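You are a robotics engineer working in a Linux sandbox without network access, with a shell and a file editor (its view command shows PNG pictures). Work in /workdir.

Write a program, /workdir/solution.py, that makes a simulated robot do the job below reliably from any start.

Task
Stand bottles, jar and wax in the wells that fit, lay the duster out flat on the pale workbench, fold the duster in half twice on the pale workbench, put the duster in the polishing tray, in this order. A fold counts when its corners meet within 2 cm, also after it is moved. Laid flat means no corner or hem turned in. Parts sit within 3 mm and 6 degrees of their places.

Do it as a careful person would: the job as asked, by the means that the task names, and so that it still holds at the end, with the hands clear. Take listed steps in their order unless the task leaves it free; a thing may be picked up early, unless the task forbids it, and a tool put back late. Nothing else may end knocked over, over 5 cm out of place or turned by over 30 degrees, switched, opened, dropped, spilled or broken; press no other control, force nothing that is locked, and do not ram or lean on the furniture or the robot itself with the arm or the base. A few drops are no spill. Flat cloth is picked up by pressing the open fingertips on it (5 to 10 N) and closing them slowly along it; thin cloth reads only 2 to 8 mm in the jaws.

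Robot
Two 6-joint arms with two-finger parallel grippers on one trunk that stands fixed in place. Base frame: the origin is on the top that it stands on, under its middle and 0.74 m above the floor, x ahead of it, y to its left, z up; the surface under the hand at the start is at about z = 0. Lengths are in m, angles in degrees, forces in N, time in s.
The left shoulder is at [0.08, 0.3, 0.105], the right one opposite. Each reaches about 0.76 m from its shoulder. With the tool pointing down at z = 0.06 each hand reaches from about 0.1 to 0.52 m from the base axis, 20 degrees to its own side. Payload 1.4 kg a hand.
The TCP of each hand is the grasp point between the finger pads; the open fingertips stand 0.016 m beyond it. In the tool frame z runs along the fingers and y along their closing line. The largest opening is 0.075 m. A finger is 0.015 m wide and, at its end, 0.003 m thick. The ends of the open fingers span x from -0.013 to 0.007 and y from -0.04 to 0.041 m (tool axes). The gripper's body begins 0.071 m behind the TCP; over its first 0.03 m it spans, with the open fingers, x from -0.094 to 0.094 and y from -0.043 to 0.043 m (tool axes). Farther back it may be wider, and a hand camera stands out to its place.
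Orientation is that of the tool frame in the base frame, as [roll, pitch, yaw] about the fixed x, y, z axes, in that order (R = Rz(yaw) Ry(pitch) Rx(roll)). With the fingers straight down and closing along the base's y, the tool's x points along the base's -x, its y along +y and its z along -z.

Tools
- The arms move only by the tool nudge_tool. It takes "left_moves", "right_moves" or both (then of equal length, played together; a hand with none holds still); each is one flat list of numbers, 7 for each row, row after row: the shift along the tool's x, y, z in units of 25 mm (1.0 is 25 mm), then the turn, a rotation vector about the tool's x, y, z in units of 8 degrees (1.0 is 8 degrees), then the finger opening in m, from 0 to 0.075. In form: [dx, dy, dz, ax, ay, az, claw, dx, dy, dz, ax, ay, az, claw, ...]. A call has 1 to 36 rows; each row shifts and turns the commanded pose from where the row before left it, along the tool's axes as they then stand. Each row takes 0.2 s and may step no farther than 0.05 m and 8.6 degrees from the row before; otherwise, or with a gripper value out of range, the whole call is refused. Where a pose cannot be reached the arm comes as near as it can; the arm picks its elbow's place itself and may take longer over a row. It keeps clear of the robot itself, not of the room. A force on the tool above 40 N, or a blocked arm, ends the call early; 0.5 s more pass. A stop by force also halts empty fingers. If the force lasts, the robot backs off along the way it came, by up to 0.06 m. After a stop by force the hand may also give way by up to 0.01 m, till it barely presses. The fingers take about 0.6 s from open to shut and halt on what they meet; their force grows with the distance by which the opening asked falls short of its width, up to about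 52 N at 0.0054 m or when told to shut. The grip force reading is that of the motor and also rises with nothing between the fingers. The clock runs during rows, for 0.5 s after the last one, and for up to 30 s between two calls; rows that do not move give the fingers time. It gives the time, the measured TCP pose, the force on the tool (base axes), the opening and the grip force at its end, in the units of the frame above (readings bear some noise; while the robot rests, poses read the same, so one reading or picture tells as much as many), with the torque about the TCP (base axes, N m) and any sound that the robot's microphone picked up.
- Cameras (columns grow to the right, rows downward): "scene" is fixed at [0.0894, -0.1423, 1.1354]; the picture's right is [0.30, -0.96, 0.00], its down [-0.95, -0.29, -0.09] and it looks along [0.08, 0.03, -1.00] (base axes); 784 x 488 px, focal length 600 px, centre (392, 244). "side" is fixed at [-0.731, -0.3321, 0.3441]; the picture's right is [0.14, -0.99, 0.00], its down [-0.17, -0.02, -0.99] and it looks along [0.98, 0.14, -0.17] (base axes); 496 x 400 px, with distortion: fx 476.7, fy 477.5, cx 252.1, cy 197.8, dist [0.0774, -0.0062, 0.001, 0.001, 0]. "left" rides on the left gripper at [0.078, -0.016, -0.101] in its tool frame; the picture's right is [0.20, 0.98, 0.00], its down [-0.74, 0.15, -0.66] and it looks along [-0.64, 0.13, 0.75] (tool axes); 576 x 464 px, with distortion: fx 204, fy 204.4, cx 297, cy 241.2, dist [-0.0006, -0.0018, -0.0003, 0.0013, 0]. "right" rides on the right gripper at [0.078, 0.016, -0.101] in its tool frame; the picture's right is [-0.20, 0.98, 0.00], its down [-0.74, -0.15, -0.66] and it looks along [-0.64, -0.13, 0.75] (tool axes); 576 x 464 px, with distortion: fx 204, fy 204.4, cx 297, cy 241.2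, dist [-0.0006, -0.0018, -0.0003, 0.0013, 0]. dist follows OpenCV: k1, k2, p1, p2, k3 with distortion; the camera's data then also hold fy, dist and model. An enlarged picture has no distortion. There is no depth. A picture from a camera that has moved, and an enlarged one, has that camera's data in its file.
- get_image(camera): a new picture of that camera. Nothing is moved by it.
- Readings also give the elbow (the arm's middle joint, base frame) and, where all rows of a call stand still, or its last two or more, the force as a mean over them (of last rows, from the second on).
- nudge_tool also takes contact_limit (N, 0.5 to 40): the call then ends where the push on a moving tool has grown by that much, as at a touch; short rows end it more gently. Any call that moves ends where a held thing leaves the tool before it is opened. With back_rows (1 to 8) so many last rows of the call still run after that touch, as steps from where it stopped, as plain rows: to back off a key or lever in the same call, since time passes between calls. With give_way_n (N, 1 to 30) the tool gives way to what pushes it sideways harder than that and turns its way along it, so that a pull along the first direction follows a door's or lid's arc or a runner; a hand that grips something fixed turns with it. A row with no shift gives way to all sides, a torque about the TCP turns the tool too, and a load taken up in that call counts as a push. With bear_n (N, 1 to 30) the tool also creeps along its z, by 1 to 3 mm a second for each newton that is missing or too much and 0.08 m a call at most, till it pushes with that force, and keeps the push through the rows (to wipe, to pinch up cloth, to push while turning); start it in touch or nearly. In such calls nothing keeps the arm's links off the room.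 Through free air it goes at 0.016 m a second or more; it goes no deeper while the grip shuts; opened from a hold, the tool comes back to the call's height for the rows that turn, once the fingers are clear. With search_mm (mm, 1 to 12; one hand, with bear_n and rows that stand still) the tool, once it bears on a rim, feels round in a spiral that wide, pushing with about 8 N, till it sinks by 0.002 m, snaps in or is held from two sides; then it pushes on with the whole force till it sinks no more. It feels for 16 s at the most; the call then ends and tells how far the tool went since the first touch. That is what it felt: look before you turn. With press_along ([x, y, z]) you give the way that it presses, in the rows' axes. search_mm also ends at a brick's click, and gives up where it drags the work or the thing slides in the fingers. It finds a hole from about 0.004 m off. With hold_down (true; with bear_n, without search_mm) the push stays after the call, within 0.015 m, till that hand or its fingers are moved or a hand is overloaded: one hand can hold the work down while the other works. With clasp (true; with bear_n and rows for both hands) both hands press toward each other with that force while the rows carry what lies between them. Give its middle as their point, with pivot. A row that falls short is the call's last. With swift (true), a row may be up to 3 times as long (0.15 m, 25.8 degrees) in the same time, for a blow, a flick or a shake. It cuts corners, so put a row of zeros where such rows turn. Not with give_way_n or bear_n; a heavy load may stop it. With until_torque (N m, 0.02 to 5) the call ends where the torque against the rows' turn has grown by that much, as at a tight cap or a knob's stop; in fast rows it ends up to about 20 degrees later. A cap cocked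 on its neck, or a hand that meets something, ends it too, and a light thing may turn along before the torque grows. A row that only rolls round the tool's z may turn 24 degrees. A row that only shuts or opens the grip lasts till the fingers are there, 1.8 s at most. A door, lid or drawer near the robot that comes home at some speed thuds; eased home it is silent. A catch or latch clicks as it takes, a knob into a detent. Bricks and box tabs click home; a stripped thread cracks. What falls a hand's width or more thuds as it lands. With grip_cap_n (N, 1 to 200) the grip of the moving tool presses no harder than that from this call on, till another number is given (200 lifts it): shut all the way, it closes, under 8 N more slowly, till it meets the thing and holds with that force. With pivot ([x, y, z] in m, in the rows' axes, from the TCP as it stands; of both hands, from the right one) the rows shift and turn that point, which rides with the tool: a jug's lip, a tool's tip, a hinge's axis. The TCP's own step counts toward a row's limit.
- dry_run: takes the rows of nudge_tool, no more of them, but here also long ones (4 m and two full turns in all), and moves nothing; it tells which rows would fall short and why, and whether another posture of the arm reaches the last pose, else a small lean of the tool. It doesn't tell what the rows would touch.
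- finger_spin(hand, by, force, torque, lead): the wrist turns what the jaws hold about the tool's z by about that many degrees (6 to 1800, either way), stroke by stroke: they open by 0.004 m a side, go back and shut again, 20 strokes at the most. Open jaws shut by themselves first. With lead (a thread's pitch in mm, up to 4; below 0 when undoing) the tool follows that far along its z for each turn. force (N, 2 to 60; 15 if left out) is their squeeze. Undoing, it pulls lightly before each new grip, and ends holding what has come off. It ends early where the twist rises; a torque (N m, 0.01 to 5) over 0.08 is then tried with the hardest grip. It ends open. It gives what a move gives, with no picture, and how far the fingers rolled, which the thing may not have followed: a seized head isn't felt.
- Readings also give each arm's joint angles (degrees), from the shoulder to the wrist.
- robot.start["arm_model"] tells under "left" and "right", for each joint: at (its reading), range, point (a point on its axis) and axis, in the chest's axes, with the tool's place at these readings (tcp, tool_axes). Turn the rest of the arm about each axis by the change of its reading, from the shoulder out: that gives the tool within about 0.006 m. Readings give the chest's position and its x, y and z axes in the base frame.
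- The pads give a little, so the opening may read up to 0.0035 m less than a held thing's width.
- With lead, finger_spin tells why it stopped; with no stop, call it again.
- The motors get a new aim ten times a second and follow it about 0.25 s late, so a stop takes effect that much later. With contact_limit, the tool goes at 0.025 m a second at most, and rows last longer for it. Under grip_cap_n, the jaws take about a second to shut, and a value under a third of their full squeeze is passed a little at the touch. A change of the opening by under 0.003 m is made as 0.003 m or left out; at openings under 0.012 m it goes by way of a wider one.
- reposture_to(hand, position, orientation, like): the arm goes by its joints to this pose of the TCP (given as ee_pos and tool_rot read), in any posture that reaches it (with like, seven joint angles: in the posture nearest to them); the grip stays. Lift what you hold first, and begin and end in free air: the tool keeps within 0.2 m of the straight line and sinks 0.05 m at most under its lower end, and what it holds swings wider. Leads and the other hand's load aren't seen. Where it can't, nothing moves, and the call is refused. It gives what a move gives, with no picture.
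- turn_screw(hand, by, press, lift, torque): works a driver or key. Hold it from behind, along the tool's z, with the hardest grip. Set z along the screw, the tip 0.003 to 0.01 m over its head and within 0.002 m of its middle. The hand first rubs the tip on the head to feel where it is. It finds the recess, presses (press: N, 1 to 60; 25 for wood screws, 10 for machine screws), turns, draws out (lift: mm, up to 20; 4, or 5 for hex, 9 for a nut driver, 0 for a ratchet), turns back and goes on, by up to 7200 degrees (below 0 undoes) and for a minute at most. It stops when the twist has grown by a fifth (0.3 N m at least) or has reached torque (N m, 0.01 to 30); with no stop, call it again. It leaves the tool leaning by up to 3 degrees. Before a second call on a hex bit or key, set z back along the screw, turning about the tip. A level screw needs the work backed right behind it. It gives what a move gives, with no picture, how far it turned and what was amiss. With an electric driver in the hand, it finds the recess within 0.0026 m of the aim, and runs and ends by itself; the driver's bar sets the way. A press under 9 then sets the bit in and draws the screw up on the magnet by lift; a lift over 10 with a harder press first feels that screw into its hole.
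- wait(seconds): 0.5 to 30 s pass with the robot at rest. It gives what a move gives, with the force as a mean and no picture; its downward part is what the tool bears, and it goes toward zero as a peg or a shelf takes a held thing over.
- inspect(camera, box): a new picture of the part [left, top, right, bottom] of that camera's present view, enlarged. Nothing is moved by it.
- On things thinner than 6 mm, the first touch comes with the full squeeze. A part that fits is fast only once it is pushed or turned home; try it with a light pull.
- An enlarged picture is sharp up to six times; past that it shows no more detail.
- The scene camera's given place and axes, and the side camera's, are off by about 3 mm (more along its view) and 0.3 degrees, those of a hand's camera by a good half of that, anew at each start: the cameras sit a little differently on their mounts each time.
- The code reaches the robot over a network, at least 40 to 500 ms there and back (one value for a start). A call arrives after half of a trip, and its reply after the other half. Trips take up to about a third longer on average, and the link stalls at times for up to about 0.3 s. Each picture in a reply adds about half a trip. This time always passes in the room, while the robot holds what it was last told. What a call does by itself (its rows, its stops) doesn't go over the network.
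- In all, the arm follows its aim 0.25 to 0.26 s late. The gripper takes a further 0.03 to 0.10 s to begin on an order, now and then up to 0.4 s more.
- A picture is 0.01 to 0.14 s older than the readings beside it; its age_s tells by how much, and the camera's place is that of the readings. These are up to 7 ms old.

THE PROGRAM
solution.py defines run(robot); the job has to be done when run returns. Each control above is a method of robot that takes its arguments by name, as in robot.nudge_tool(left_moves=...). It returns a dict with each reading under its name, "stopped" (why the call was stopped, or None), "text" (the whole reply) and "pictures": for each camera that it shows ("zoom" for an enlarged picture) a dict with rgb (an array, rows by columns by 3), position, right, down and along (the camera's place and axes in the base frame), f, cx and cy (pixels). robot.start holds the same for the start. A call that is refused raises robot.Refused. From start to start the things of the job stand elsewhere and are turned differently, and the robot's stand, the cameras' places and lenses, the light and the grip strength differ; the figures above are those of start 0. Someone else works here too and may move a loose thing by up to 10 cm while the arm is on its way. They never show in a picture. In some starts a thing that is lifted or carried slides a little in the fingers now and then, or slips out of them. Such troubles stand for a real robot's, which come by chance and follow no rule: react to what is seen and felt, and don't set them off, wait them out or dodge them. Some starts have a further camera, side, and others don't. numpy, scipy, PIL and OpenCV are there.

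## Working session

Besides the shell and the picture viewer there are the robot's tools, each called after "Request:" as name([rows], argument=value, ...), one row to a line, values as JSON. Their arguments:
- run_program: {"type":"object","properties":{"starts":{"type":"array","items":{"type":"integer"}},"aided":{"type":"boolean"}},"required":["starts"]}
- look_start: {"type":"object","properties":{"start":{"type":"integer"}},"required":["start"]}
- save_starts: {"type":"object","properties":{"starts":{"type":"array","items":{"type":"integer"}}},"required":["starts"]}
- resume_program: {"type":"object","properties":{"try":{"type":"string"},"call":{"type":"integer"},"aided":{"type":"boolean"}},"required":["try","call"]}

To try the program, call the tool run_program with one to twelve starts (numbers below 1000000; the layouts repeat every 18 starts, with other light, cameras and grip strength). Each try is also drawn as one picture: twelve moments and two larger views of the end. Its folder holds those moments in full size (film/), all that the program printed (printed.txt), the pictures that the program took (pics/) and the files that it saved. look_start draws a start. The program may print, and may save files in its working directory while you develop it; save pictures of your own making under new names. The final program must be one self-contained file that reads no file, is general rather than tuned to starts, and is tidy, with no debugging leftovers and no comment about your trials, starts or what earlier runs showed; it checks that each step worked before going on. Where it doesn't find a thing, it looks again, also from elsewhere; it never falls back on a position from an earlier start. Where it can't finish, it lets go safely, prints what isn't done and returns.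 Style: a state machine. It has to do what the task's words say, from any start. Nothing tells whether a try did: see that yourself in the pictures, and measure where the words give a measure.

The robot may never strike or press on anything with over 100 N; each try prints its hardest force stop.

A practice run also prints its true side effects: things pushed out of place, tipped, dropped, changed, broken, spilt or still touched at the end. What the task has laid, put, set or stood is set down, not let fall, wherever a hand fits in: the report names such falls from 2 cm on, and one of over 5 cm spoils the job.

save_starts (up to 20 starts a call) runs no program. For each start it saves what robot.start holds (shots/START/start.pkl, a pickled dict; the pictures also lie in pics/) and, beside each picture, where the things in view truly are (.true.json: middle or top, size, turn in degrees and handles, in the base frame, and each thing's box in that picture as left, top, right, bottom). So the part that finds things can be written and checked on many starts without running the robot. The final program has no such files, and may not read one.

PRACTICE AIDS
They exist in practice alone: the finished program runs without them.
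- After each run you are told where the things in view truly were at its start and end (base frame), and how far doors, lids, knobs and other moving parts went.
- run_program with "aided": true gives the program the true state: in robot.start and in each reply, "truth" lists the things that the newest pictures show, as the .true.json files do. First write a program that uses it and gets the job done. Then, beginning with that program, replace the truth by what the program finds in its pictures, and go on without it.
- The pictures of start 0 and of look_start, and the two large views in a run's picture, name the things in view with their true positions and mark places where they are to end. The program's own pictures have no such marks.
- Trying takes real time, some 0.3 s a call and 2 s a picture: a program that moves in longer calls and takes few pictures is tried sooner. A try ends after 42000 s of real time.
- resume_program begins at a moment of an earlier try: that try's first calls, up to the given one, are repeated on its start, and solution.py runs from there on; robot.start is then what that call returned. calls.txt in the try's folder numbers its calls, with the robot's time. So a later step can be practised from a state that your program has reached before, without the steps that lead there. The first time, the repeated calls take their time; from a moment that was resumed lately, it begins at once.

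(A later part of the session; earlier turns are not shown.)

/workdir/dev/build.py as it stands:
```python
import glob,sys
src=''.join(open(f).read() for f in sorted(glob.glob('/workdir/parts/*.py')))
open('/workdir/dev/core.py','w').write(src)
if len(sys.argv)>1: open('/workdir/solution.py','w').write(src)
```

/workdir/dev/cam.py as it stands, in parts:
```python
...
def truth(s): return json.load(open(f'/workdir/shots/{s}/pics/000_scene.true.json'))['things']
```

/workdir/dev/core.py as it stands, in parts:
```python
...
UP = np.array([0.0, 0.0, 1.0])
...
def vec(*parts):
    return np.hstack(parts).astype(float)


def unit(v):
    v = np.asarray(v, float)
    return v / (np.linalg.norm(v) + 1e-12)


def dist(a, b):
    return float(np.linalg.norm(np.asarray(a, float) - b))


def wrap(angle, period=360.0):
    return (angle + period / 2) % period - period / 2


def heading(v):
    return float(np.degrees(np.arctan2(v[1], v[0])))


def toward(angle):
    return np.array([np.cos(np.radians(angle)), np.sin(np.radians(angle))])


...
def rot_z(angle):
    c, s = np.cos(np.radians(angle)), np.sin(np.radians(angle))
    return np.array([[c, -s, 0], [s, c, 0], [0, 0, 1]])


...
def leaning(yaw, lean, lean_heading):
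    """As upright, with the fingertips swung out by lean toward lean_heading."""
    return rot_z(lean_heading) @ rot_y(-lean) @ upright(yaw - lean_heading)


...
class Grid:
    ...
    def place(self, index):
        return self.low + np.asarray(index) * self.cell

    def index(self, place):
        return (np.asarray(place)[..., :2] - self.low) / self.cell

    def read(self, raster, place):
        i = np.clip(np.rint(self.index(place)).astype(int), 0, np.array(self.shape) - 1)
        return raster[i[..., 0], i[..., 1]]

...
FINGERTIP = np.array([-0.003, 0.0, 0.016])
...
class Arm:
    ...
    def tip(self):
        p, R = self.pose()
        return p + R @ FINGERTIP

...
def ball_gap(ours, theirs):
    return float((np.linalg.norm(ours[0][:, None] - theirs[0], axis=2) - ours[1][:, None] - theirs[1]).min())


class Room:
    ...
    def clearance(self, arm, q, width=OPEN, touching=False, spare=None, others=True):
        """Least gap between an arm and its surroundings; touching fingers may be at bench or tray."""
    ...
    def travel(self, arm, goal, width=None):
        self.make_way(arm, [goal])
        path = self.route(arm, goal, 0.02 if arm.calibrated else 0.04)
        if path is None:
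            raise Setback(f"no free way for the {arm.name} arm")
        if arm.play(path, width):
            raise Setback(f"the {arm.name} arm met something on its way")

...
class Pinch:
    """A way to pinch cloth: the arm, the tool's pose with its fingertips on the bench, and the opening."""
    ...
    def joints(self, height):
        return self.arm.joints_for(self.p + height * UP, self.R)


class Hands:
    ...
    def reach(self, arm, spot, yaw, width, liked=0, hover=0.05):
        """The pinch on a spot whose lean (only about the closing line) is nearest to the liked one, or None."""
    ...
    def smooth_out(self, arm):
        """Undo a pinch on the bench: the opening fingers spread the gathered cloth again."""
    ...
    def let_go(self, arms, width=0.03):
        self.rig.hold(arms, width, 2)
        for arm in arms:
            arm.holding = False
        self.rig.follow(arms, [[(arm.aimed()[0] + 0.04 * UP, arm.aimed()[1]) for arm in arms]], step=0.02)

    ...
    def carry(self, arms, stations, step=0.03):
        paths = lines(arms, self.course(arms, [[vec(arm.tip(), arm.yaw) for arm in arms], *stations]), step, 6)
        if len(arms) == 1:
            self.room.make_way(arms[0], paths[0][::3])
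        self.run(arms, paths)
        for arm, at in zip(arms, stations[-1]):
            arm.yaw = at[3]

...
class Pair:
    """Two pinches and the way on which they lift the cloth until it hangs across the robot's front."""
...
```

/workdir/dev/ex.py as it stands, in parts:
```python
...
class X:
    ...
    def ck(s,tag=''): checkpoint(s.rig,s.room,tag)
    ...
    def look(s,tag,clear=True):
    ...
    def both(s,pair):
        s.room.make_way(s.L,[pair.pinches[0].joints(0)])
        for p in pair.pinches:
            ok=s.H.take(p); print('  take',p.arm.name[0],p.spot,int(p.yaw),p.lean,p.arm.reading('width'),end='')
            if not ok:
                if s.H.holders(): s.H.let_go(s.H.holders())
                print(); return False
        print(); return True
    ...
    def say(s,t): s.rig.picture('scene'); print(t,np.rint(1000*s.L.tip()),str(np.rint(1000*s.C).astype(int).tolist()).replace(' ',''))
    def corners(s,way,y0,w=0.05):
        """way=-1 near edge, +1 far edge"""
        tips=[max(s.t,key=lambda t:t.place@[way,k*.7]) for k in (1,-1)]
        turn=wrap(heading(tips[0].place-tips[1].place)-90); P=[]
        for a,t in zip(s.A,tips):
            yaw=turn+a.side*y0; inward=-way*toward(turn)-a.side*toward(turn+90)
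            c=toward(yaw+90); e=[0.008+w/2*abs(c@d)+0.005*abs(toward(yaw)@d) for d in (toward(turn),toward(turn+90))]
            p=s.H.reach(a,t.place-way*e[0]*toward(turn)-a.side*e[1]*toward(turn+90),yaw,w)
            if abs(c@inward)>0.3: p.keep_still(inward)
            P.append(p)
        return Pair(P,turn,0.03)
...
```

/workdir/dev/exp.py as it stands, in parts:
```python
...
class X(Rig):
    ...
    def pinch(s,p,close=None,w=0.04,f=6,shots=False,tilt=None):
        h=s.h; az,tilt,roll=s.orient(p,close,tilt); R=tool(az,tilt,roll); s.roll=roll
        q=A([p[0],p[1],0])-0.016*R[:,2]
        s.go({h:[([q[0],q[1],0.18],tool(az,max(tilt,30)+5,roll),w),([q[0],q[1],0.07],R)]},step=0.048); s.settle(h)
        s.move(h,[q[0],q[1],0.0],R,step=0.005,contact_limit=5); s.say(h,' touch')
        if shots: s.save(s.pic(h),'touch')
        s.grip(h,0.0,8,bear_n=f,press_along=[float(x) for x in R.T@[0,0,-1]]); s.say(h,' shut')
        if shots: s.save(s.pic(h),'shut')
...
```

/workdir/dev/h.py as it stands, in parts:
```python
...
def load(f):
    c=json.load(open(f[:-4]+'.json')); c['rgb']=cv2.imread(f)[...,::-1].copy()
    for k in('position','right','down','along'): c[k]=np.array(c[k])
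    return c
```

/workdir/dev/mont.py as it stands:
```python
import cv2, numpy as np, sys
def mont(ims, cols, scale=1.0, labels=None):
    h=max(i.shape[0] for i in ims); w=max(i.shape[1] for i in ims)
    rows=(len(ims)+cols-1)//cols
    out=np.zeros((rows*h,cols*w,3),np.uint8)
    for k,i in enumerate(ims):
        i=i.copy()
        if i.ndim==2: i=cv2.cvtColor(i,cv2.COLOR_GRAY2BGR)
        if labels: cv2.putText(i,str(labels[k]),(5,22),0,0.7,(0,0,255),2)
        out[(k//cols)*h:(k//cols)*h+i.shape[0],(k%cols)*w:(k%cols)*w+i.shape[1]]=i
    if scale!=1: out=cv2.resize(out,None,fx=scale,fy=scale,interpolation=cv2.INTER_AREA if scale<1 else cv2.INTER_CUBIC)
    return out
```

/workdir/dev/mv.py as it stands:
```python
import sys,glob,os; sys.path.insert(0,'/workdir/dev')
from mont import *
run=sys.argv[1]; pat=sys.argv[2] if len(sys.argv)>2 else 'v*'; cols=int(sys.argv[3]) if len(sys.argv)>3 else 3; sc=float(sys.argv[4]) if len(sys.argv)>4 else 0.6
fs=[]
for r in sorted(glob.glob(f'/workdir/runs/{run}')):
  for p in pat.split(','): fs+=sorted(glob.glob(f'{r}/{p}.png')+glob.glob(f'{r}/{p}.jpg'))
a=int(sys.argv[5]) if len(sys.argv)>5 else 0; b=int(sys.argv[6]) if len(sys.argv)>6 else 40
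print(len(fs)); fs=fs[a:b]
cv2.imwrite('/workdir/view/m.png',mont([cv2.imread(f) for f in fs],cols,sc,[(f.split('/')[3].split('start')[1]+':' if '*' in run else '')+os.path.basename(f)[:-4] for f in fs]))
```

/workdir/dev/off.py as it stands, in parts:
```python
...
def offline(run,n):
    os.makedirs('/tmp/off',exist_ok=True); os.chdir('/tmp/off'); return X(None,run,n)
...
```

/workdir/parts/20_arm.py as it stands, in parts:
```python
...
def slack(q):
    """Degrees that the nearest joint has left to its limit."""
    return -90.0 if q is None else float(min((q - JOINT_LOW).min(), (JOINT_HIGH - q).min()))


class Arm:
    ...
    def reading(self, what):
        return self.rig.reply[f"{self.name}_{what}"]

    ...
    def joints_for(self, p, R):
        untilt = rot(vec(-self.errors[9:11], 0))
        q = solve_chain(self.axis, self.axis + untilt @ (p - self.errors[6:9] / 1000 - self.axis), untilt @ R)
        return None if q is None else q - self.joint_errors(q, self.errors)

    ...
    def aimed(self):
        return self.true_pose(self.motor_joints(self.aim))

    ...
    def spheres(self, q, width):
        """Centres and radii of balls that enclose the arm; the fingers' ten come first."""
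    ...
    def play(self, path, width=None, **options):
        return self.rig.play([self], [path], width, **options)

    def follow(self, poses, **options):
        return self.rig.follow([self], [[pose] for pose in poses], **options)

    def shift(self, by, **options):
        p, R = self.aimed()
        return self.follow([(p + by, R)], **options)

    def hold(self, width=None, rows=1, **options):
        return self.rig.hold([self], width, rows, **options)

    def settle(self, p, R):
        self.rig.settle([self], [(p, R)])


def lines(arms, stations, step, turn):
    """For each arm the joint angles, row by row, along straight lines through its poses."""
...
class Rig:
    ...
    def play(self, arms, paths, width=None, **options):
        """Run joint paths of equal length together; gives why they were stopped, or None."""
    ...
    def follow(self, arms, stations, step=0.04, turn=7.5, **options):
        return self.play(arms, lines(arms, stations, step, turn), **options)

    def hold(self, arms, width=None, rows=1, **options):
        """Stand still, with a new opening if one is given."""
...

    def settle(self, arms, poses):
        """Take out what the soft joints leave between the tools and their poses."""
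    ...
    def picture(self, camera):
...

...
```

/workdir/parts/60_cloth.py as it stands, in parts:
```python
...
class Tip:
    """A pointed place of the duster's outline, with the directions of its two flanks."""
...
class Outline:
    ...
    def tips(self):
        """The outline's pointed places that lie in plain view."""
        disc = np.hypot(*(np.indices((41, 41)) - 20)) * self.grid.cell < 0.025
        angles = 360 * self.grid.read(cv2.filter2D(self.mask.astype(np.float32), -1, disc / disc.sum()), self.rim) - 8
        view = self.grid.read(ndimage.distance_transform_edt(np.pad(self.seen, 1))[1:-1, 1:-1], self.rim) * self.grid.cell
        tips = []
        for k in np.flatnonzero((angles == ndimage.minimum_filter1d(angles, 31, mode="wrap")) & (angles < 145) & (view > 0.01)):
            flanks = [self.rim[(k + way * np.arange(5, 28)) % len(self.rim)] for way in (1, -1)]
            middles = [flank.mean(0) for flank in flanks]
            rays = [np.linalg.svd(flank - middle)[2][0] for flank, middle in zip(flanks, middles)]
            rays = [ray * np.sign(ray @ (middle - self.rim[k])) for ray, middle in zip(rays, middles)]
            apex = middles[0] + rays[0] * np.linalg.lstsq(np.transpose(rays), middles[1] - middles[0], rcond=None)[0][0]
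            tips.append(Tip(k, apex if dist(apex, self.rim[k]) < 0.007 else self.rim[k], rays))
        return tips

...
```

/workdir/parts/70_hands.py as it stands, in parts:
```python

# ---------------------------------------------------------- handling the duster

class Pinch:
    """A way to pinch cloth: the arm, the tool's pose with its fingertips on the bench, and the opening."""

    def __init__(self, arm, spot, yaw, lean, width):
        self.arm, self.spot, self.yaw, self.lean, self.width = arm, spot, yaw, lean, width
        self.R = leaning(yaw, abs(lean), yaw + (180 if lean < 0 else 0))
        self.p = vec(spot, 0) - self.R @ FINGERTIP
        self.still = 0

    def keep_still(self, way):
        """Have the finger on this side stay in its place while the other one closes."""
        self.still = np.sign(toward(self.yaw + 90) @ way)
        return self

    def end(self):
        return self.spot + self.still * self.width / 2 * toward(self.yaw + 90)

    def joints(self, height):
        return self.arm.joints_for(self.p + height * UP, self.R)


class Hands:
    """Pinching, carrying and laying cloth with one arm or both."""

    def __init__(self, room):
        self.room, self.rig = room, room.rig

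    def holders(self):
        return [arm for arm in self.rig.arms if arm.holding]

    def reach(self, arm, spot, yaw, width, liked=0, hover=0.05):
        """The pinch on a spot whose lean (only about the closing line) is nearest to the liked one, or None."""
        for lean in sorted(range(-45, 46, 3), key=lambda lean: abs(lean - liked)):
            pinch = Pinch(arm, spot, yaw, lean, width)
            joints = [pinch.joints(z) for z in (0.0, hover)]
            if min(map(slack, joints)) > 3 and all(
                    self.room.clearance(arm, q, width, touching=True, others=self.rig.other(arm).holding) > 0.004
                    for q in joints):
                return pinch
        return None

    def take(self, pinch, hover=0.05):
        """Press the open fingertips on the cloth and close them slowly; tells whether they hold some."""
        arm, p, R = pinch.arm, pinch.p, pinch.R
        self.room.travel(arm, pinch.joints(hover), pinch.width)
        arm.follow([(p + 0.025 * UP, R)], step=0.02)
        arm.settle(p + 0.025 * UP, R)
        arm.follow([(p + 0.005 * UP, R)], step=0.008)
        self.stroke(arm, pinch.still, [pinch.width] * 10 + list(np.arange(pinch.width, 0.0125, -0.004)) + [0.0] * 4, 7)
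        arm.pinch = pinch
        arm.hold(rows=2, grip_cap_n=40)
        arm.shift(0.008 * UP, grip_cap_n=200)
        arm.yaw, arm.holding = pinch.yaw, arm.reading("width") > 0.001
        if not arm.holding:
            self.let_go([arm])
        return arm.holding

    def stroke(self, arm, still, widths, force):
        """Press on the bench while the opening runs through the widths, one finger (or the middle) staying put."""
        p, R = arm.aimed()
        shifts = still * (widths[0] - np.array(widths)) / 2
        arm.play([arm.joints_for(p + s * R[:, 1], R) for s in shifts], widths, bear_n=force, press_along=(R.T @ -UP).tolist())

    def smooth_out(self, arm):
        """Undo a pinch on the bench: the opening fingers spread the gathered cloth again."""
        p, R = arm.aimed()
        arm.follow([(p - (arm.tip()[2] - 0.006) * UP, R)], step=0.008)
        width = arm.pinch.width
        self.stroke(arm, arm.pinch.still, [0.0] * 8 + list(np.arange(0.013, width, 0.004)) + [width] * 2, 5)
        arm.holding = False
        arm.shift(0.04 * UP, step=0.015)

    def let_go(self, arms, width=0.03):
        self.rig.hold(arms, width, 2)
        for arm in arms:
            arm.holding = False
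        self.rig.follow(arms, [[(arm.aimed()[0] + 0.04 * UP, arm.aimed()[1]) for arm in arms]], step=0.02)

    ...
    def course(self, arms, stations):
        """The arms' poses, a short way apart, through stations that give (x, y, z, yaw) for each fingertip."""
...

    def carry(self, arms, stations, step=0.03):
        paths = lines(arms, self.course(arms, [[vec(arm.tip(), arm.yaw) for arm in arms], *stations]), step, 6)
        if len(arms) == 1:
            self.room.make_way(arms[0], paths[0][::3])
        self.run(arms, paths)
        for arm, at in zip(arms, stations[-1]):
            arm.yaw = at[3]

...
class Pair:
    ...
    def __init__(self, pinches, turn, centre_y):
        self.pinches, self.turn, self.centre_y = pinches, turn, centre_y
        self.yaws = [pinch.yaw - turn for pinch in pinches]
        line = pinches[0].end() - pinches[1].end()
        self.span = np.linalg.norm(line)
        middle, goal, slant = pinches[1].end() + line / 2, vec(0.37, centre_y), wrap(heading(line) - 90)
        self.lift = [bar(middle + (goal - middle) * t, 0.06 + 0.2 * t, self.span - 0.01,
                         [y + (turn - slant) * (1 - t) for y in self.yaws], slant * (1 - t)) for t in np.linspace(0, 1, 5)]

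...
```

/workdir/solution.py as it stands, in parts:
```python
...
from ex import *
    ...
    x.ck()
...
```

View /workdir/view/m.png

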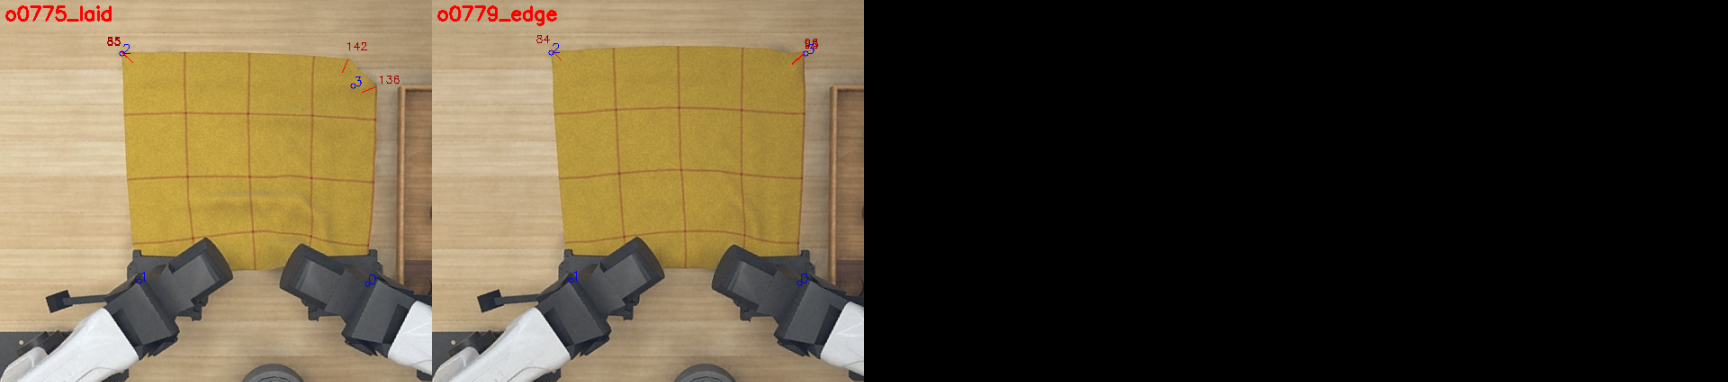

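```bash
cd /workdir
python3 - <<'E'
import json,glob
for s in range(18):
    f=glob.glob(f'/workdir/shots/{s}/pics/*scene*.true.json')[0]
    d=json.load(open(f)); d=d if isinstance(d,list) else d.get('things',d)
    b=[t for t in d if 'workbench' in t['name']]
    print(s,[{k:v for k,v in t.items() if k not in('name','box')} for t in b])
E
```

```text
0 [{'top': [0.34, -0.345, 0.0], 'size': [1.65, 0.78], 'yaw': 90.0}]
1 [{'top': [0.06, 0.345, 0.0], 'size': [1.65, 0.78], 'yaw': -90.0}]
2 [{'top': [0.16, 0.345, 0.0], 'size': [1.65, 0.78], 'yaw': -90.0}]
3 [{'top': [0.21, 0.295, 0.0], 'size': [1.65, 0.78], 'yaw': -90.0}]
4 [{'top': [0.16, 0.345, 0.0], 'size': [1.65, 0.78], 'yaw': -90.0}]
5 [{'top': [0.11, 0.295, 0.0], 'size': [1.65, 0.78], 'yaw': -90.0}]
6 [{'top': [0.16, 0.345, 0.0], 'size': [1.65, 0.78], 'yaw': -90.0}]
7 [{'top': [0.21, 0.295, 0.0], 'size': [1.65, 0.78], 'yaw': -90.0}]
8 []
9 [{'top': [0.16, 0.345, 0.0], 'size': [1.65, 0.78], 'yaw': -90.0}]
10 [{'top': [0.16, 0.345, 0.0], 'size': [1.65, 0.78], 'yaw': -90.0}]
11 [{'top': [0.16, 0.295, 0.0], 'size': [1.65, 0.78], 'yaw': -90.0}]
12 [{'top': [0.34, -0.345, 0.0], 'size': [1.65, 0.78], 'yaw': 90.0}]
13 [{'top': [0.16, 0.395, 0.0], 'size': [1.65, 0.78], 'yaw': -90.0}]
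14 [{'top': [0.21, 0.295, 0.0], 'size': [1.65, 0.78], 'yaw': -90.0}]
15 [{'top': [0.21, 0.395, 0.0], 'size': [1.65, 0.78], 'yaw': -90.0}]
16 [{'top': [0.21, 0.245, 0.0], 'size': [1.65, 0.78], 'yaw': -90.0}]
17 [{'top': [0.21, 0.245, 0.0], 'size': [1.65, 0.78], 'yaw': -90.0}]
```

```bash
cd /workdir && cat >> dev/ex.py <<'E'
    def quad(s):
        return np.array([max(s.t,key=lambda t:t.place@d).place for d in ((-1,1),(1,1),(1,-1),(-1,-1))])
    def gaps(s):
        C=s.C; return str([int(1000*dist(C[i],C[j])) for i,j in itertools.combinations(range(4),2)])
E
cat > solution.py <<'E'
import sys; sys.path.insert(0,'/workdir/dev')
from ex import *
def run(robot):
    x=X(robot,'055_start9',779); H=x.H; x.show=0
    for a in x.A: H.smooth_out(a)
    x.look('flat'); x.ck()
    q=x.quad(); m=[(q[0]+q[1])/2,(q[2]+q[3])/2]; turn=wrap(heading(m[0]-m[1])-90)
    P=[H.reach(a,p-a.side*0.015*toward(turn+90),turn-a.side*90,0.05) for a,p in zip(x.A,m)]
    pair=Pair(P,turn,0.03)
    if not x.both(pair): x.look('fail'); return
    x.look('p',False); x.ck()
    mid=(P[0].spot+P[1].spot)/2; span=pair.span-0.004
    at=lambda a,z: bar(vec(a,0.03),z,span,(-90,90))
    H.carry(x.A,[bar(mid,0.2,span,(-90,90),turn)],0.02); x.say('hang'); x.ck()
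    H.carry(x.A,[at(0.48,0.175)]); H.carry(x.A,[at(*s) for s in((0.40,0.135),(0.33,0.08),(0.27,0.02),(0.25,0.008))],0.03)
    x.look('laid',False); x.ck()
    H.let_go(x.A,0.02); x.look('fold1'); print(x.gaps(),x.rec.truth['duster']['top_z']); x.ck()
E
python3 dev/off.py | tail -2
```

```text
[318, 470, 318, 318, 453, 353] 0.033
CK 811  t=1369
```

Request:
resume_program(try="055_start9", call=779, aided=true)

```text
start 9: the program ran to its end; ended at 1440 s after 38 calls; force stops 0; side effects: none; picture: runs/056_start9/film.png
truly, at the start (base frame, m): polishing tray middle [0.243, -0.012, 0.014], turned 29.0 degrees; shellac bottle middle [0.284, 0.028, 0.054], turned 29.0 degrees; oil bottle middle [0.244, -0.119, 0.046], turned 29.0 degrees; pumice jar middle [0.323, -0.065, 0.034], turned 29.0 degrees; wax stick middle [0.201, -0.029, 0.044], turned 29.0 degrees; duster middle [0.294, 0.571, 0.017], its own corners [[0.241, 0.458, 0.001], [0.215, 0.587, 0.001], [0.411, 0.645, 0.001], [0.406, 0.59, 0.001]], 27% lying open; pale workbench top [0.16, 0.345, 0.0], turned -90.0 degrees; polishing tray top [0.26, -0.043, 0.006], turned 29.0 degrees
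truly, at the end (base frame, m): polishing tray middle [0.274, -0.292, 0.014], turned 89.0 degrees; shellac bottle middle [0.259, -0.237, 0.054], turned 89.0 degrees; oil bottle middle [0.368, -0.343, 0.046], turned 89.0 degrees; pumice jar middle [0.359, -0.248, 0.034], turned 89.0 degrees; wax stick middle [0.268, -0.337, 0.044], turned 89.0 degrees; duster middle [0.326, 0.029, 0.003], its own corners [[0.401, -0.151, 0.001], [0.401, 0.2, 0.001], [0.41, 0.208, 0.004], [0.403, -0.141, 0.001]], 50% lying open; pale workbench top [0.16, 0.345, 0.0], turned -90.0 degrees; polishing tray top [0.31, -0.292, 0.006], turned 89.0 degrees
788 flat [[128,-130,2],[134,177,7],[485,213,4],[482,-139,1]] 0.91 0.88 
CK 788  t=1389
  take l [0.313 0.181] -91 0 0.0019  take r [ 0.305 -0.116] 88 0 0.0019
807 p [[147,-138,4],[155,190,7],[469,211,3],[457,-141,1]] 0.81 0.55 
CK 807  t=1421
hang [313. 177. 196.] [[281,-140,47],[296,195,39],[325,209,38],[291,-131,54]]
CK 809  t=1424
812 laid [[400,-151,1],[400,200,1],[409,208,5],[403,-141,1]] 0.49 0.37 
CK 812  t=1430
817 fold1 [[401,-151,1],[401,200,1],[410,208,4],[403,-141,1]] 0.5 0.49 
[351, 359, 10, 12, 341, 349] 0.015
CK 817  t=1439
```

```bash
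cd /workdir && python3 dev/mv.py 056_start9 'o*' 4 0.9
```

```text
4
```

View /workdir/view/m.png

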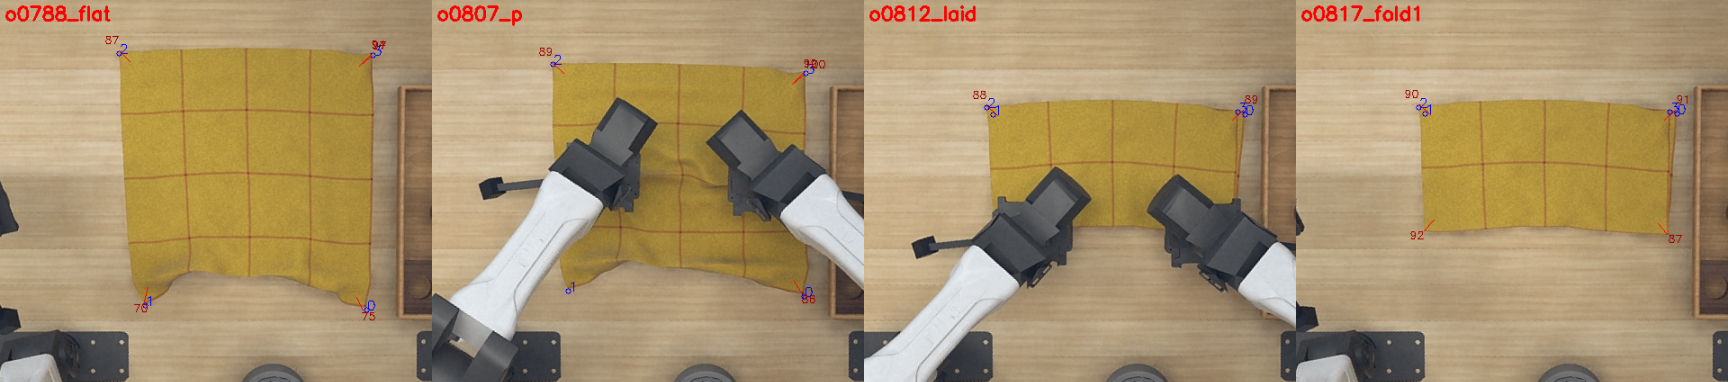

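```bash
cd /workdir
python3 - <<'E'
p='/workdir/parts/70_hands.py'; s=open(p).read()
s=s.replace('''        self.still = 0

    def keep_still(self, way):
        """Have the finger on this side stay in its place while the other one closes."""
        self.still = np.sign(toward(self.yaw + 90) @ way)
        return self

    def end(self):
        return self.spot + self.still * self.width / 2 * toward(self.yaw + 90)
''','''        self.drift = np.zeros(2)

    def end(self):
        return self.spot + self.drift * self.width / 2
''')
s=s.replace("self.stroke(arm, pinch.still,","self.stroke(arm, pinch.drift,").replace("self.stroke(arm, arm.pinch.still,","self.stroke(arm, rot_z(arm.yaw - arm.pinch.yaw)[:2, :2] @ arm.pinch.drift,")
s=s.replace("def stroke(self, arm, still,","def stroke(self, arm, drift,").replace("shifts = still * (widths[0] - np.array(widths)) / 2","shifts = np.outer(widths[0] - np.array(widths), vec(drift, 0)) / 2").replace("p + s * R[:, 1]","p + s")
open(p,'w').write(s)
p='/workdir/dev/ex.py'; s=open(p).read()
s=s.replace("            if abs(c@inward)>0.3: p.keep_still(inward)\n","            p.drift=unit(inward) if abs(c@inward)<0.3 else c*np.sign(c@inward)\n")
open(p,'w').write(s)
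E
python3 dev/build.py; cat > solution.py <<'E'
import sys; sys.path.insert(0,'/workdir/dev')
from ex import *
def run(robot):
    x=X(robot,'056_start9',788); H=x.H; x.show=0; x.look('0')
    for k in range(2):
        pair=x.corners(-1,-45)
        if not x.both(pair): x.look('fail'); return
        x.look('p',False); pair.span+=0.006
        H.carry(x.A,[*pair.lift,pair.at(0.43,0.42)]); x.say('hang'); x.ck()
        H.carry(x.A,[pair.at(*s) for s in((0.61,0.35),(0.62,0.2),(0.5,0.1),(0.4,0.06),(0.21,0.035),(0.18,0.012))],0.03)
        x.look('laid',False); x.ck()
        for a in x.A: H.smooth_out(a)
        x.look('flat'); x.ck()
E
python3 dev/off.py | tail -2
```

```text
843 flat [[128,-130,2],[134,177,7],[485,213,4],[482,-139,1]] 0.91 0.88 
CK 843  t=1389
```

Request:
resume_program(try="056_start9", call=788, aided=true)

```text
start 9: the program crashed; ended at 1405 s after 10 calls; force stops 0; side effects: pk cloth is still touched; picture: runs/057_start9/film.png
truly, at the start (base frame, m): polishing tray middle [0.243, -0.012, 0.014], turned 29.0 degrees; shellac bottle middle [0.284, 0.028, 0.054], turned 29.0 degrees; oil bottle middle [0.244, -0.119, 0.046], turned 29.0 degrees; pumice jar middle [0.323, -0.065, 0.034], turned 29.0 degrees; wax stick middle [0.201, -0.029, 0.044], turned 29.0 degrees; duster middle [0.294, 0.571, 0.017], its own corners [[0.241, 0.458, 0.001], [0.215, 0.587, 0.001], [0.411, 0.645, 0.001], [0.406, 0.59, 0.001]], 27% lying open; pale workbench top [0.16, 0.345, 0.0], turned -90.0 degrees; polishing tray top [0.26, -0.043, 0.006], turned 29.0 degrees
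truly, at the end (base frame, m): polishing tray middle [0.274, -0.292, 0.014], turned 89.0 degrees; shellac bottle middle [0.259, -0.237, 0.054], turned 89.0 degrees; oil bottle middle [0.368, -0.343, 0.046], turned 89.0 degrees; pumice jar middle [0.359, -0.248, 0.034], turned 89.0 degrees; wax stick middle [0.268, -0.337, 0.044], turned 89.0 degrees; duster middle [0.31, 0.034, 0.004], its own corners [[0.128, -0.119, 0.001], [0.151, 0.165, 0.011], [0.472, 0.219, 0.003], [0.478, -0.135, 0.001]], 84% lying open; pale workbench top [0.16, 0.345, 0.0], turned -90.0 degrees; polishing tray top [0.31, -0.292, 0.006], turned 89.0 degrees; walnut plaque middle [0.02, 0.1, -0.394], turned 90.0 degrees
789 0 [[128,-130,2],[134,177,7],[485,213,4],[482,-139,1]] 0.91 0.88 
  take l [0.168 0.148] -47 0 0.0019   !798 right hand out of reach, approached as far as the arm can: row 6 (row 6: the arm would meet the other arm; short by 0.012 m and 2.0 degrees)
Traceback (most recent call last):
  File "solution.py", line 7, in run
    if not x.both(pair): x.look('fail'); return
           ~~~~~~^^^^^^
  File "/workdir/dev/ex.py", line 34, in both
    ok=s.H.take(p); print('  take',p.arm.name[0],p.spot,int(p.yaw),p.lean,p.arm.reading('width'),end='')
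  File "/workdir/dev/core.py", line 1097, in take
    self.room.travel(arm, pinch.joints(hover), pinch.width)
    ~~~~~~~~~~~~~~~~^^^^^^^^^^^^^^^^^^^^^^^^^^^^^^^^^^^^^^^
  File "/workdir/dev/core.py", line 741, in travel
    raise Setback(f"the {arm.name} arm met something on its way")
core.Setback: the right arm met something on its way
```

```bash
cd /workdir && python3 dev/mv.py 057_start9 'o*' 4 0.9 1
```

```text
1Traceback (most recent call last):
  File "/workdir/dev/mv.py", line 9, in <module>
    cv2.imwrite('/workdir/view/m.png',mont([cv2.imread(f) for f in fs],cols,sc,[(f.split('/')[3].split('start')[1]+':' if '*' in run else '')+os.path.basename(f)[:-4] for f in fs]))
                                      ~~~~^^^^^^^^^^^^^^^^^^^^^^^^^^^^^^^^^^^^^^^^^^^^^^^^^^^^^^^^^^^^^^^^^^^^^^^^^^^^^^^^^^^^^^^^^^^^^^^^^^^^^^^^^^^^^^^^^^^^^^^^^^^^^^^^^^^^^^^^^^
  File "/workdir/dev/mont.py", line 3, in mont
    h=max(i.shape[0] for i in ims); w=max(i.shape[1] for i in ims)
ValueError: max() iterable argument is empty
```

```bash
cd /workdir && cat > /tmp/t.py <<'E'
import sys; sys.path.insert(0,'/workdir/dev')
from off import *
x=offline('056_start9',788)
for X0 in (0.14,0.17,0.21,0.3,0.4):
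  print('x',X0)
  for y0,half in ((0,0.12),(-20,0.125),(-30,0.128),(-45,0.131),(-60,0.14),(-90,0.165),(45,0.131),(30,0.128)):
    out=[]
    for lean in (-20,-10,0,10,20):
        P=[Pinch(a,vec(X0,0.03+a.side*half),a.side*y0,lean,0.05) for a in x.A]
        q=[p.joints(0) for p in P]
        if min(map(slack,q))<0: out.append('      -      '); continue
        out.append('g%3d c%3d s%2d'%(1000*x.H.gap(q,0.05),1000*min(x.room.clearance(a,k,0.05,True,others=False) for a,k in zip(x.A,q)),min(map(slack,q))))
    print('%4d'%y0,' | '.join(out))
E
python3 /tmp/t.py
```

```text
x 0.14
   0 g 52 c 19 s24 | g 43 c 27 s28 | g 34 c 25 s27 | g 26 c 15 s24 | g 19 c 10 s21
 -20 g-12 c 19 s19 | g  0 c 27 s26 | g 14 c 34 s28 | g 31 c 31 s23 | g 50 c 28 s17
 -30 g-41 c 19 s17 | g-20 c 27 s25 | g  6 c 34 s28 | g 35 c 30 s22 | g 66 c 26 s16
 -45 g-80 c 19 s15 | g-47 c 27 s23 | g -7 c 18 s28 | g 37 c  4 s21 | g 85 c -4 s15
 -60 g-70 c 19 s15 | g-56 c 17 s23 | g -4 c -4 s27 | g 53 c-20 s20 | g115 c-20 s13
 -90 g-82 c  7 s17 | g-31 c  5 s25 | g 32 c -3 s23 | g103 c -5 s17 | g181 c-11 s13
  45 g140 c -7 s19 | g106 c  3 s19 | g 74 c 12 s11 | g 47 c 11 s 2 |       -      
  30 g146 c -7 s25 | g122 c  7 s23 | g 96 c 16 s22 | g 52 c -2 s17 | g 11 c-18 s 8
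x 0.17
   0 g 60 c 19 s21 | g 51 c 27 s27 | g 42 c 34 s31 | g 34 c 31 s26 | g 27 c 22 s22
 -20 g -6 c 19 s17 | g  6 c 27 s24 | g 22 c 34 s31 | g 39 c 31 s25 | g 58 c 28 s19
 -30 g-35 c 19 s15 | g-12 c 27 s23 | g 13 c 34 s31 | g 43 c 30 s25 | g 74 c 23 s17
 -45 g-76 c 19 s14 | g-41 c 27 s22 | g  0 c 25 s31 | g 45 c  7 s24 | g 94 c -6 s16
 -60 g-74 c 19 s14 | g-49 c 27 s23 | g  3 c 10 s30 | g 62 c -8 s23 | g125 c-20 s15
 -90 g-80 c 19 s17 | g-25 c 27 s25 | g 40 c 25 s25 | g113 c 23 s20 | g192 c 13 s15
  45 g140 c -7 s24 | g106 c  3 s24 | g 74 c 12 s17 | g 47 c 21 s 9 | g 15 c 28 s 0
  30 g146 c -7 s28 | g122 c  7 s28 | g100 c 16 s26 | g 61 c 23 s24 | g 18 c  8 s15
x 0.21
   0 g 68 c 19 s18 | g 60 c 27 s25 | g 52 c 34 s31 | g 45 c 35 s31 | g 38 c 35 s25
 -20 g  2 c 19 s13 | g 15 c 27 s22 | g 31 c 34 s31 | g 50 c 32 s30 | g 70 c 28 s22
 -30 g-27 c 19 s12 | g -4 c 27 s21 | g 23 c 34 s31 | g 54 c 31 s29 | g 87 c 26 s21
 -45 g-68 c 19 s11 | g-32 c 27 s21 | g  9 c 34 s31 | g 56 c 27 s29 | g106 c 10 s20
 -60 g-80 c 19 s12 | g-41 c 27 s21 | g 13 c 34 s31 | g 73 c 23 s28 | g130 c 10 s20
 -90 g-74 c 19 s17 | g-16 c 27 s25 | g 51 c 31 s30 | g126 c 23 s25 | g202 c 16 s21
  45 g140 c -7 s30 | g106 c  3 s31 | g 74 c 13 s25 | g 47 c 21 s17 | g 23 c 29 s 9
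  30 g146 c -7 s27 | g122 c  7 s30 | g100 c 16 s31 | g 72 c 23 s30 | g 28 c 30 s24
x 0.3
   0 g 83 c 19 s 8 | g 77 c 27 s18 | g 71 c 34 s27 | g 66 c 36 s36 | g 61 c 35 s36
 -20 g 16 c 19 s 3 | g 32 c 27 s15 | g 50 c 34 s27 | g 71 c 33 s38 | g 93 c 29 s34
 -30 g-12 c 19 s 2 | g 12 c 27 s15 | g 42 c 34 s27 | g 74 c 32 s39 | g110 c 27 s34
 -45 g-54 c 19 s 2 | g-15 c 27 s15 | g 28 c 34 s27 | g 77 c 33 s39 | g112 c 27 s34
 -60 g-72 c 19 s 5 | g-23 c 27 s16 | g 32 c 26 s28 | g 94 c 11 s39 | g130 c  7 s34
 -90 g-58 c 19 s15 | g  2 c 19 s22 | g 72 c  0 s29 | g148 c-15 s36 | g202 c -7 s37
  45 g140 c -7 s25 | g106 c  4 s28 | g 74 c 13 s29 | g 47 c 22 s30 | g 23 c 30 s24
  30 g146 c -7 s19 | g122 c  7 s24 | g100 c 17 s29 | g 80 c 24 s32 | g 51 c 30 s35
x 0.4
   0       -       | g 89 c 27 s 3 | g 85 c 34 s17 | g 82 c 37 s30 | g 80 c 35 s43
 -20       -       | g 45 c 27 s 0 | g 64 c 34 s17 | g 87 c 33 s32 | g111 c 30 s47
 -30       -       | g 26 c 27 s 0 | g 56 c 34 s17 | g 90 c 33 s33 | g115 c 28 s48
 -45       -       | g -1 c 27 s 1 | g 43 c 34 s17 | g 92 c 34 s32 | g112 c 28 s47
 -60       -       | g -9 c 27 s 5 | g 48 c 34 s19 | g104 c 32 s32 | g130 c 17 s45
 -90 g-43 c 19 s 7 | g 19 c 27 s15 | g 89 c 32 s22 | g163 c 22 s29 | g202 c  2 s34
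  45 g140 c -7 s12 | g106 c  5 s17 | g 74 c 14 s21 | g 47 c 23 s25 | g 23 c 30 s27
  30 g146 c  3 s 3 | g122 c 10 s12 | g100 c 18 s20 | g 80 c 25 s27 | g 64 c 31 s34
```

```bash
cd /workdir && python3 - <<'E'
p='/workdir/parts/70_hands.py'; s=open(p).read()
a=s.index('class Pinch:'); b=s.index('    def let_go(self')
s=s[:a]+'''class Pinch:
    """A way to pinch cloth: the tool's pose with its open fingertips on the bench, and its drift in closing."""

    def __init__(self, arm, spot, yaw, lean, width, drift=(0, 0)):
        self.arm, self.spot, self.yaw, self.lean, self.width = arm, spot, yaw, lean, width
        self.R = leaning(yaw, abs(lean), yaw + (180 if lean < 0 else 0))
        self.p = vec(spot, 0) - self.R @ FINGERTIP
        self.drift = vec(drift, 0)
        self.end = spot + self.drift[:2]

    def pose(self, height=0.0, shut=False):
        return self.p + height * UP + shut * self.drift, self.R

    def postures(self):
        """Joint angles and openings: hovering, set down, and shut."""
        return [(self.arm.joints_for(*self.pose(z, shut)), 0.0 if shut else self.width)
                for z, shut in ((HOVER, False), (0, False), (0, True))]


class Hands:
    """Pinching, carrying and laying cloth with one arm or both."""

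    def __init__(self, room):
        self.room, self.rig = room, room.rig

    def holders(self):
        return [arm for arm in self.rig.arms if arm.holding]

    def pinches(self, arm, spot, yaw, width, drift=(0, 0)):
        """The pinches on a spot that an arm can make, by their lean about the closing line, upright first."""
        for lean in sorted(range(-45, 46, 5), key=abs):
            pinch = Pinch(arm, spot, yaw, lean, width, drift)
            postures = pinch.postures()
            if all(slack(q) > 3 for q, _ in postures) and all(
                    self.room.clearance(arm, q, w, touching=True, others=False) > 0.004 for q, w in postures):
                yield pinch

    def together(self, left, right):
        """Of the pinches open to the two hands, the most upright two that keep the arms apart, or None."""
        for both in sorted(itertools.product(left, right), key=lambda both: sum(p.lean ** 2 for p in both)):
            balls = [[pinch.arm.spheres(q, w) for q, w in pinch.postures()] for pinch in both]
            if min(ball_gap(a, b) for a, b in itertools.product(*balls)) > 0.028:
                return both
        return None

    def take(self, pinch):
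        """Press the open fingertips on the cloth and close them slowly; tells whether they hold some."""
        arm = pinch.arm
        self.room.travel(arm, pinch.postures()[0][0], pinch.width)
        arm.follow([pinch.pose(0.025)], step=0.02)
        arm.settle(*pinch.pose(0.025))
        arm.follow([pinch.pose(0.005)], step=0.008)
        self.stroke(pinch, [pinch.width] * 10 + list(np.arange(pinch.width, 0.0125, -0.004)) + [0.0] * 4, 7)
        arm.hold(rows=2, grip_cap_n=40)
        arm.shift(0.008 * UP, grip_cap_n=200)
        arm.yaw, arm.holding = pinch.yaw, arm.reading("width") > 0.001
        if not arm.holding:
            self.let_go([arm])
        return arm.holding

    def stroke(self, pinch, widths, force):
        """Press on the bench while the opening runs through the widths and the hand drifts along."""
        arm, (p, R) = pinch.arm, pinch.arm.aimed()
        path = [arm.joints_for(p + pinch.drift * (widths[0] - width) / pinch.width, R) for width in widths]
        arm.play(path, widths, bear_n=force, press_along=(R.T @ -UP).tolist())

    def undo(self, pinch):
        """Undo a pinch on the bench: the opening fingers spread the gathered cloth again."""
        arm = pinch.arm
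        arm.follow([pinch.pose(0.005, shut=True)], step=0.008)
        self.stroke(pinch, [0.0] * 8 + list(np.arange(0.013, pinch.width, 0.004)) + [pinch.width] * 2, 5)
        arm.holding = False

'''+s[b:]
s=s.replace('''# ---------------------------------------------------------- handling the duster
''','''# ---------------------------------------------------------- handling the duster

HOVER = 0.05

''')
s=s.replace("pinches[0].end() - pinches[1].end()","pinches[0].end - pinches[1].end").replace("pinches[1].end() +","pinches[1].end +")
s=s.replace('''    def carry(self, arms, stations, step=0.03):
        paths = lines(arms, self.course(arms, [[vec(arm.tip(), arm.yaw) for arm in arms], *stations]), step, 6)
''','''    def carry(self, arms, stations, step=0.03, last=()):
        paths = lines(arms, [*self.course(arms, [[vec(arm.tip(), arm.yaw) for arm in arms], *stations]), *last], step, 6)
''')
s=s.replace("self.span - 0.01","self.span - 0.004")
open(p,'w').write(s)
p='/workdir/parts/60_cloth.py'; s=open(p).read()
s=s.replace('''            tips.append(Tip(k, apex if dist(apex, self.rim[k]) < 0.007 else self.rim[k], rays))
''','''            if all(dist(self.rim[k], tip.place) > 0.015 for tip in tips):
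                tips.append(Tip(k, apex if dist(apex, self.rim[k]) < 0.007 else self.rim[k], rays))
''')
open(p,'w').write(s)
p='/workdir/dev/ex.py'; s=open(p).read()
a=s.index('    def corners('); b=s.index('    def quad(')
s=s[:a]+'''    def corner_pinches(s,places,way,turn,y0,w=0.05):
        P=[]
        for a,place in zip(s.A,places):
            yaw=turn+a.side*y0; c=toward(yaw+90); ins=(-way*toward(turn),-a.side*toward(turn+90))
            drift=sum(w/2*abs(c@d)*d for d in ins)
            P.append(list(s.H.pinches(a,place+drift+sum((0.008+0.005*abs(toward(yaw)@d))*d for d in ins),yaw,w,drift)))
        return s.H.together(*P)
    def corners(s,way,y0):
        tips=[max(s.t,key=lambda t:t.place@[way,k*.7]) for k in (1,-1)]
        turn=wrap(heading(tips[0].place-tips[1].place)-90)
        return Pair(s.corner_pinches([t.place for t in tips],way,turn,y0),turn,0.03)
    def lay_in(s,pair,y0,edge=0.55,end=0.13):
        sp=pair.span-0.004; P=s.corner_pinches([vec(end,0.03+k*0.17) for k in (1,-1)],-1,0,y0); half=(sp-dist(P[0].end,P[1].end))/2
        P=s.corner_pinches([vec(end,0.03+k*(0.17+half)) for k in (1,-1)],-1,0,y0); xe=P[0].end[0]
        s.H.carry(s.A,[pair.at(*q) for q in((edge+0.06,0.35),(edge+0.07,0.2),(edge-0.05,0.1),(edge-0.15,0.06),(xe+0.05,0.035))],0.03,[[p.pose(0.012,True) for p in P]])
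        return P
    def release(s,P):
        for p in P: s.H.undo(p)
        s.rig.follow(s.A,[[(a.aimed()[0]+0.04*UP,a.aimed()[1]) for a in s.A]],step=0.015)
'''+s[b:]
s=s.replace("pair.pinches[0].joints(0)","pair.pinches[0].postures()[1][0]")
open(p,'w').write(s)
E
python3 dev/build.py; cat > solution.py <<'E'
import sys; sys.path.insert(0,'/workdir/dev')
from ex import *
def run(robot):
    x=X(robot,'056_start9',788); H=x.H; x.show=0; x.look('0')
    for y0 in (-30,-30,0):
        pair=x.corners(-1,y0)
        if not x.both(pair): x.look('fail'); return
        H.carry(x.A,[*pair.lift,pair.at(0.43,0.42)]); x.say('hang'); x.ck()
        P=x.lay_in(pair,y0)
        x.look('laid',False); x.ck()
        x.release(P)
        x.look('flat'); x.ck()
E
python3 dev/off.py | tail -2
```

```text
864 flat [[128,-130,2],[134,177,7],[485,213,4],[482,-139,1]] 0.91 0.88 
CK 864  t=1389
```

Request:
resume_program(try="056_start9", call=788, aided=true)

```text
start 9: the program crashed; ended at 1465 s after 37 calls; force stops 0; side effects: pk cloth is still touched; picture: runs/058_start9/film.png
truly, at the start (base frame, m): polishing tray middle [0.243, -0.012, 0.014], turned 29.0 degrees; shellac bottle middle [0.284, 0.028, 0.054], turned 29.0 degrees; oil bottle middle [0.244, -0.119, 0.046], turned 29.0 degrees; pumice jar middle [0.323, -0.065, 0.034], turned 29.0 degrees; wax stick middle [0.201, -0.029, 0.044], turned 29.0 degrees; duster middle [0.294, 0.571, 0.017], its own corners [[0.241, 0.458, 0.001], [0.215, 0.587, 0.001], [0.411, 0.645, 0.001], [0.406, 0.59, 0.001]], 27% lying open; pale workbench top [0.16, 0.345, 0.0], turned -90.0 degrees; polishing tray top [0.26, -0.043, 0.006], turned 29.0 degrees
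truly, at the end (base frame, m): polishing tray middle [0.274, -0.292, 0.014], turned 89.0 degrees; shellac bottle middle [0.259, -0.237, 0.054], turned 89.0 degrees; oil bottle middle [0.368, -0.343, 0.046], turned 89.0 degrees; pumice jar middle [0.359, -0.248, 0.034], turned 89.0 degrees; wax stick middle [0.268, -0.337, 0.044], turned 89.0 degrees; duster middle [0.31, 0.039, 0.005], its own corners [[0.138, -0.098, 0.012], [0.135, 0.107, 0.015], [0.463, 0.085, 0.001], [0.481, -0.108, 0.001]], 66% lying open; pale workbench top [0.16, 0.345, 0.0], turned -90.0 degrees; polishing tray top [0.31, -0.292, 0.006], turned 89.0 degrees; walnut plaque middle [0.02, 0.1, -0.394], turned 90.0 degrees
789 0 [[128,-130,2],[134,177,7],[485,213,4],[482,-139,1]] 0.91 0.88 
  take l [0.163 0.145] -32 -10 0.0019  take r [ 0.154 -0.095] 27 20 0.0019
hang [422. 138. 418.] [[400,-84,412],[393,130,390],[399,178,157],[429,-50,139]]
CK 807  t=1424
810 laid [[140,-74,27],[149,108,17],[478,85,1],[480,-113,1]] 0.62 0.49 
CK 810  t=1434
818 flat [[137,-97,11],[144,141,16],[467,82,1],[480,-111,1]] 0.68 0.67 
CK 818  t=1451
  take l [0.171 0.114] -31 0 0.0019Traceback (most recent call last):
  File "<frozen runpy>", line 203, in _run_module_as_main
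  File "<frozen runpy>", line 88, in _run_code
  File "solution.py", line 7, in run
    if not x.both(pair): x.look('fail'); return
           ~~~~~~^^^^^^
  File "/workdir/dev/ex.py", line 34, in both
    ok=s.H.take(p); print('  take',p.arm.name[0],p.spot,int(p.yaw),p.lean,p.arm.reading('width'),end='')
  File "/workdir/dev/core.py", line 1110, in take
    self.room.travel(arm, pinch.postures()[0][0], pinch.width)
    ~~~~~~~~~~~~~~~~^^^^^^^^^^^^^^^^^^^^^^^^^^^^^^^^^^^^^^^^^^
  File "/workdir/dev/core.py", line 739, in travel
    raise Setback(f"no free way for the {arm.name} arm")
core.Setback: no free way for the right arm
```

```bash
cd /workdir && python3 dev/mv.py 058_start9 'o*' 4 0.9 1
```

```text
3
```

View /workdir/view/m.png

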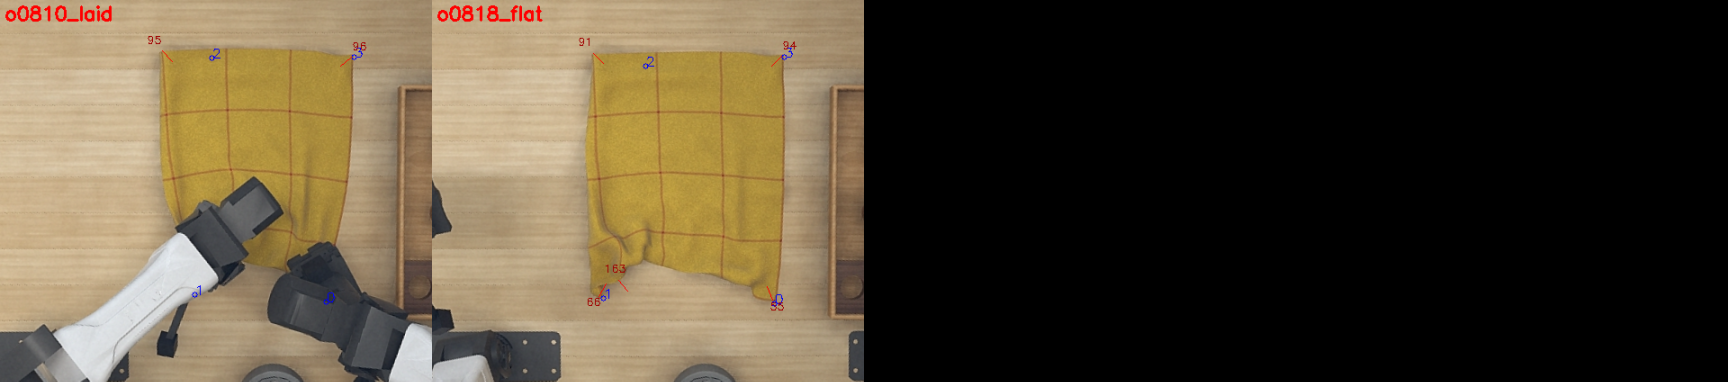

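```bash
cd /workdir && cat > solution.py <<'E'
import sys; sys.path.insert(0,'/workdir/dev')
from ex import *
def run(robot):
    x=X(robot,'056_start9',788); H=x.H; x.show=0; x.look('0'); y0=-90
    pair=x.corners(-1,y0)
    if not x.both(pair): x.look('fail'); return
    H.carry(x.A,[*pair.lift,pair.at(0.43,0.42)]); x.say('hang'); x.ck()
    for sp in np.arange(pair.span,0.356,0.008):
        pair.span=sp+0.004; H.carry(x.A,[pair.at(0.43,0.42)]); x.rig.picture('scene')
        print('%.3f %.4f'%(sp,dist(x.L.tip(),x.R.tip())),[a.reading('contact_force')[1] for a in x.A],[a.reading('width') for a in x.A],x.gaps())
    pair.span=0.335; H.carry(x.A,[pair.at(0.43,0.42)]); x.say('taut'); x.ck()
    P=x.lay_in(pair,y0)
    x.look('laid',False); x.ck()
    x.release(P)
    x.look('flat'); x.ck()
E
python3 dev/off.py | tail -1
```

```text
CK 836  t=1389
```

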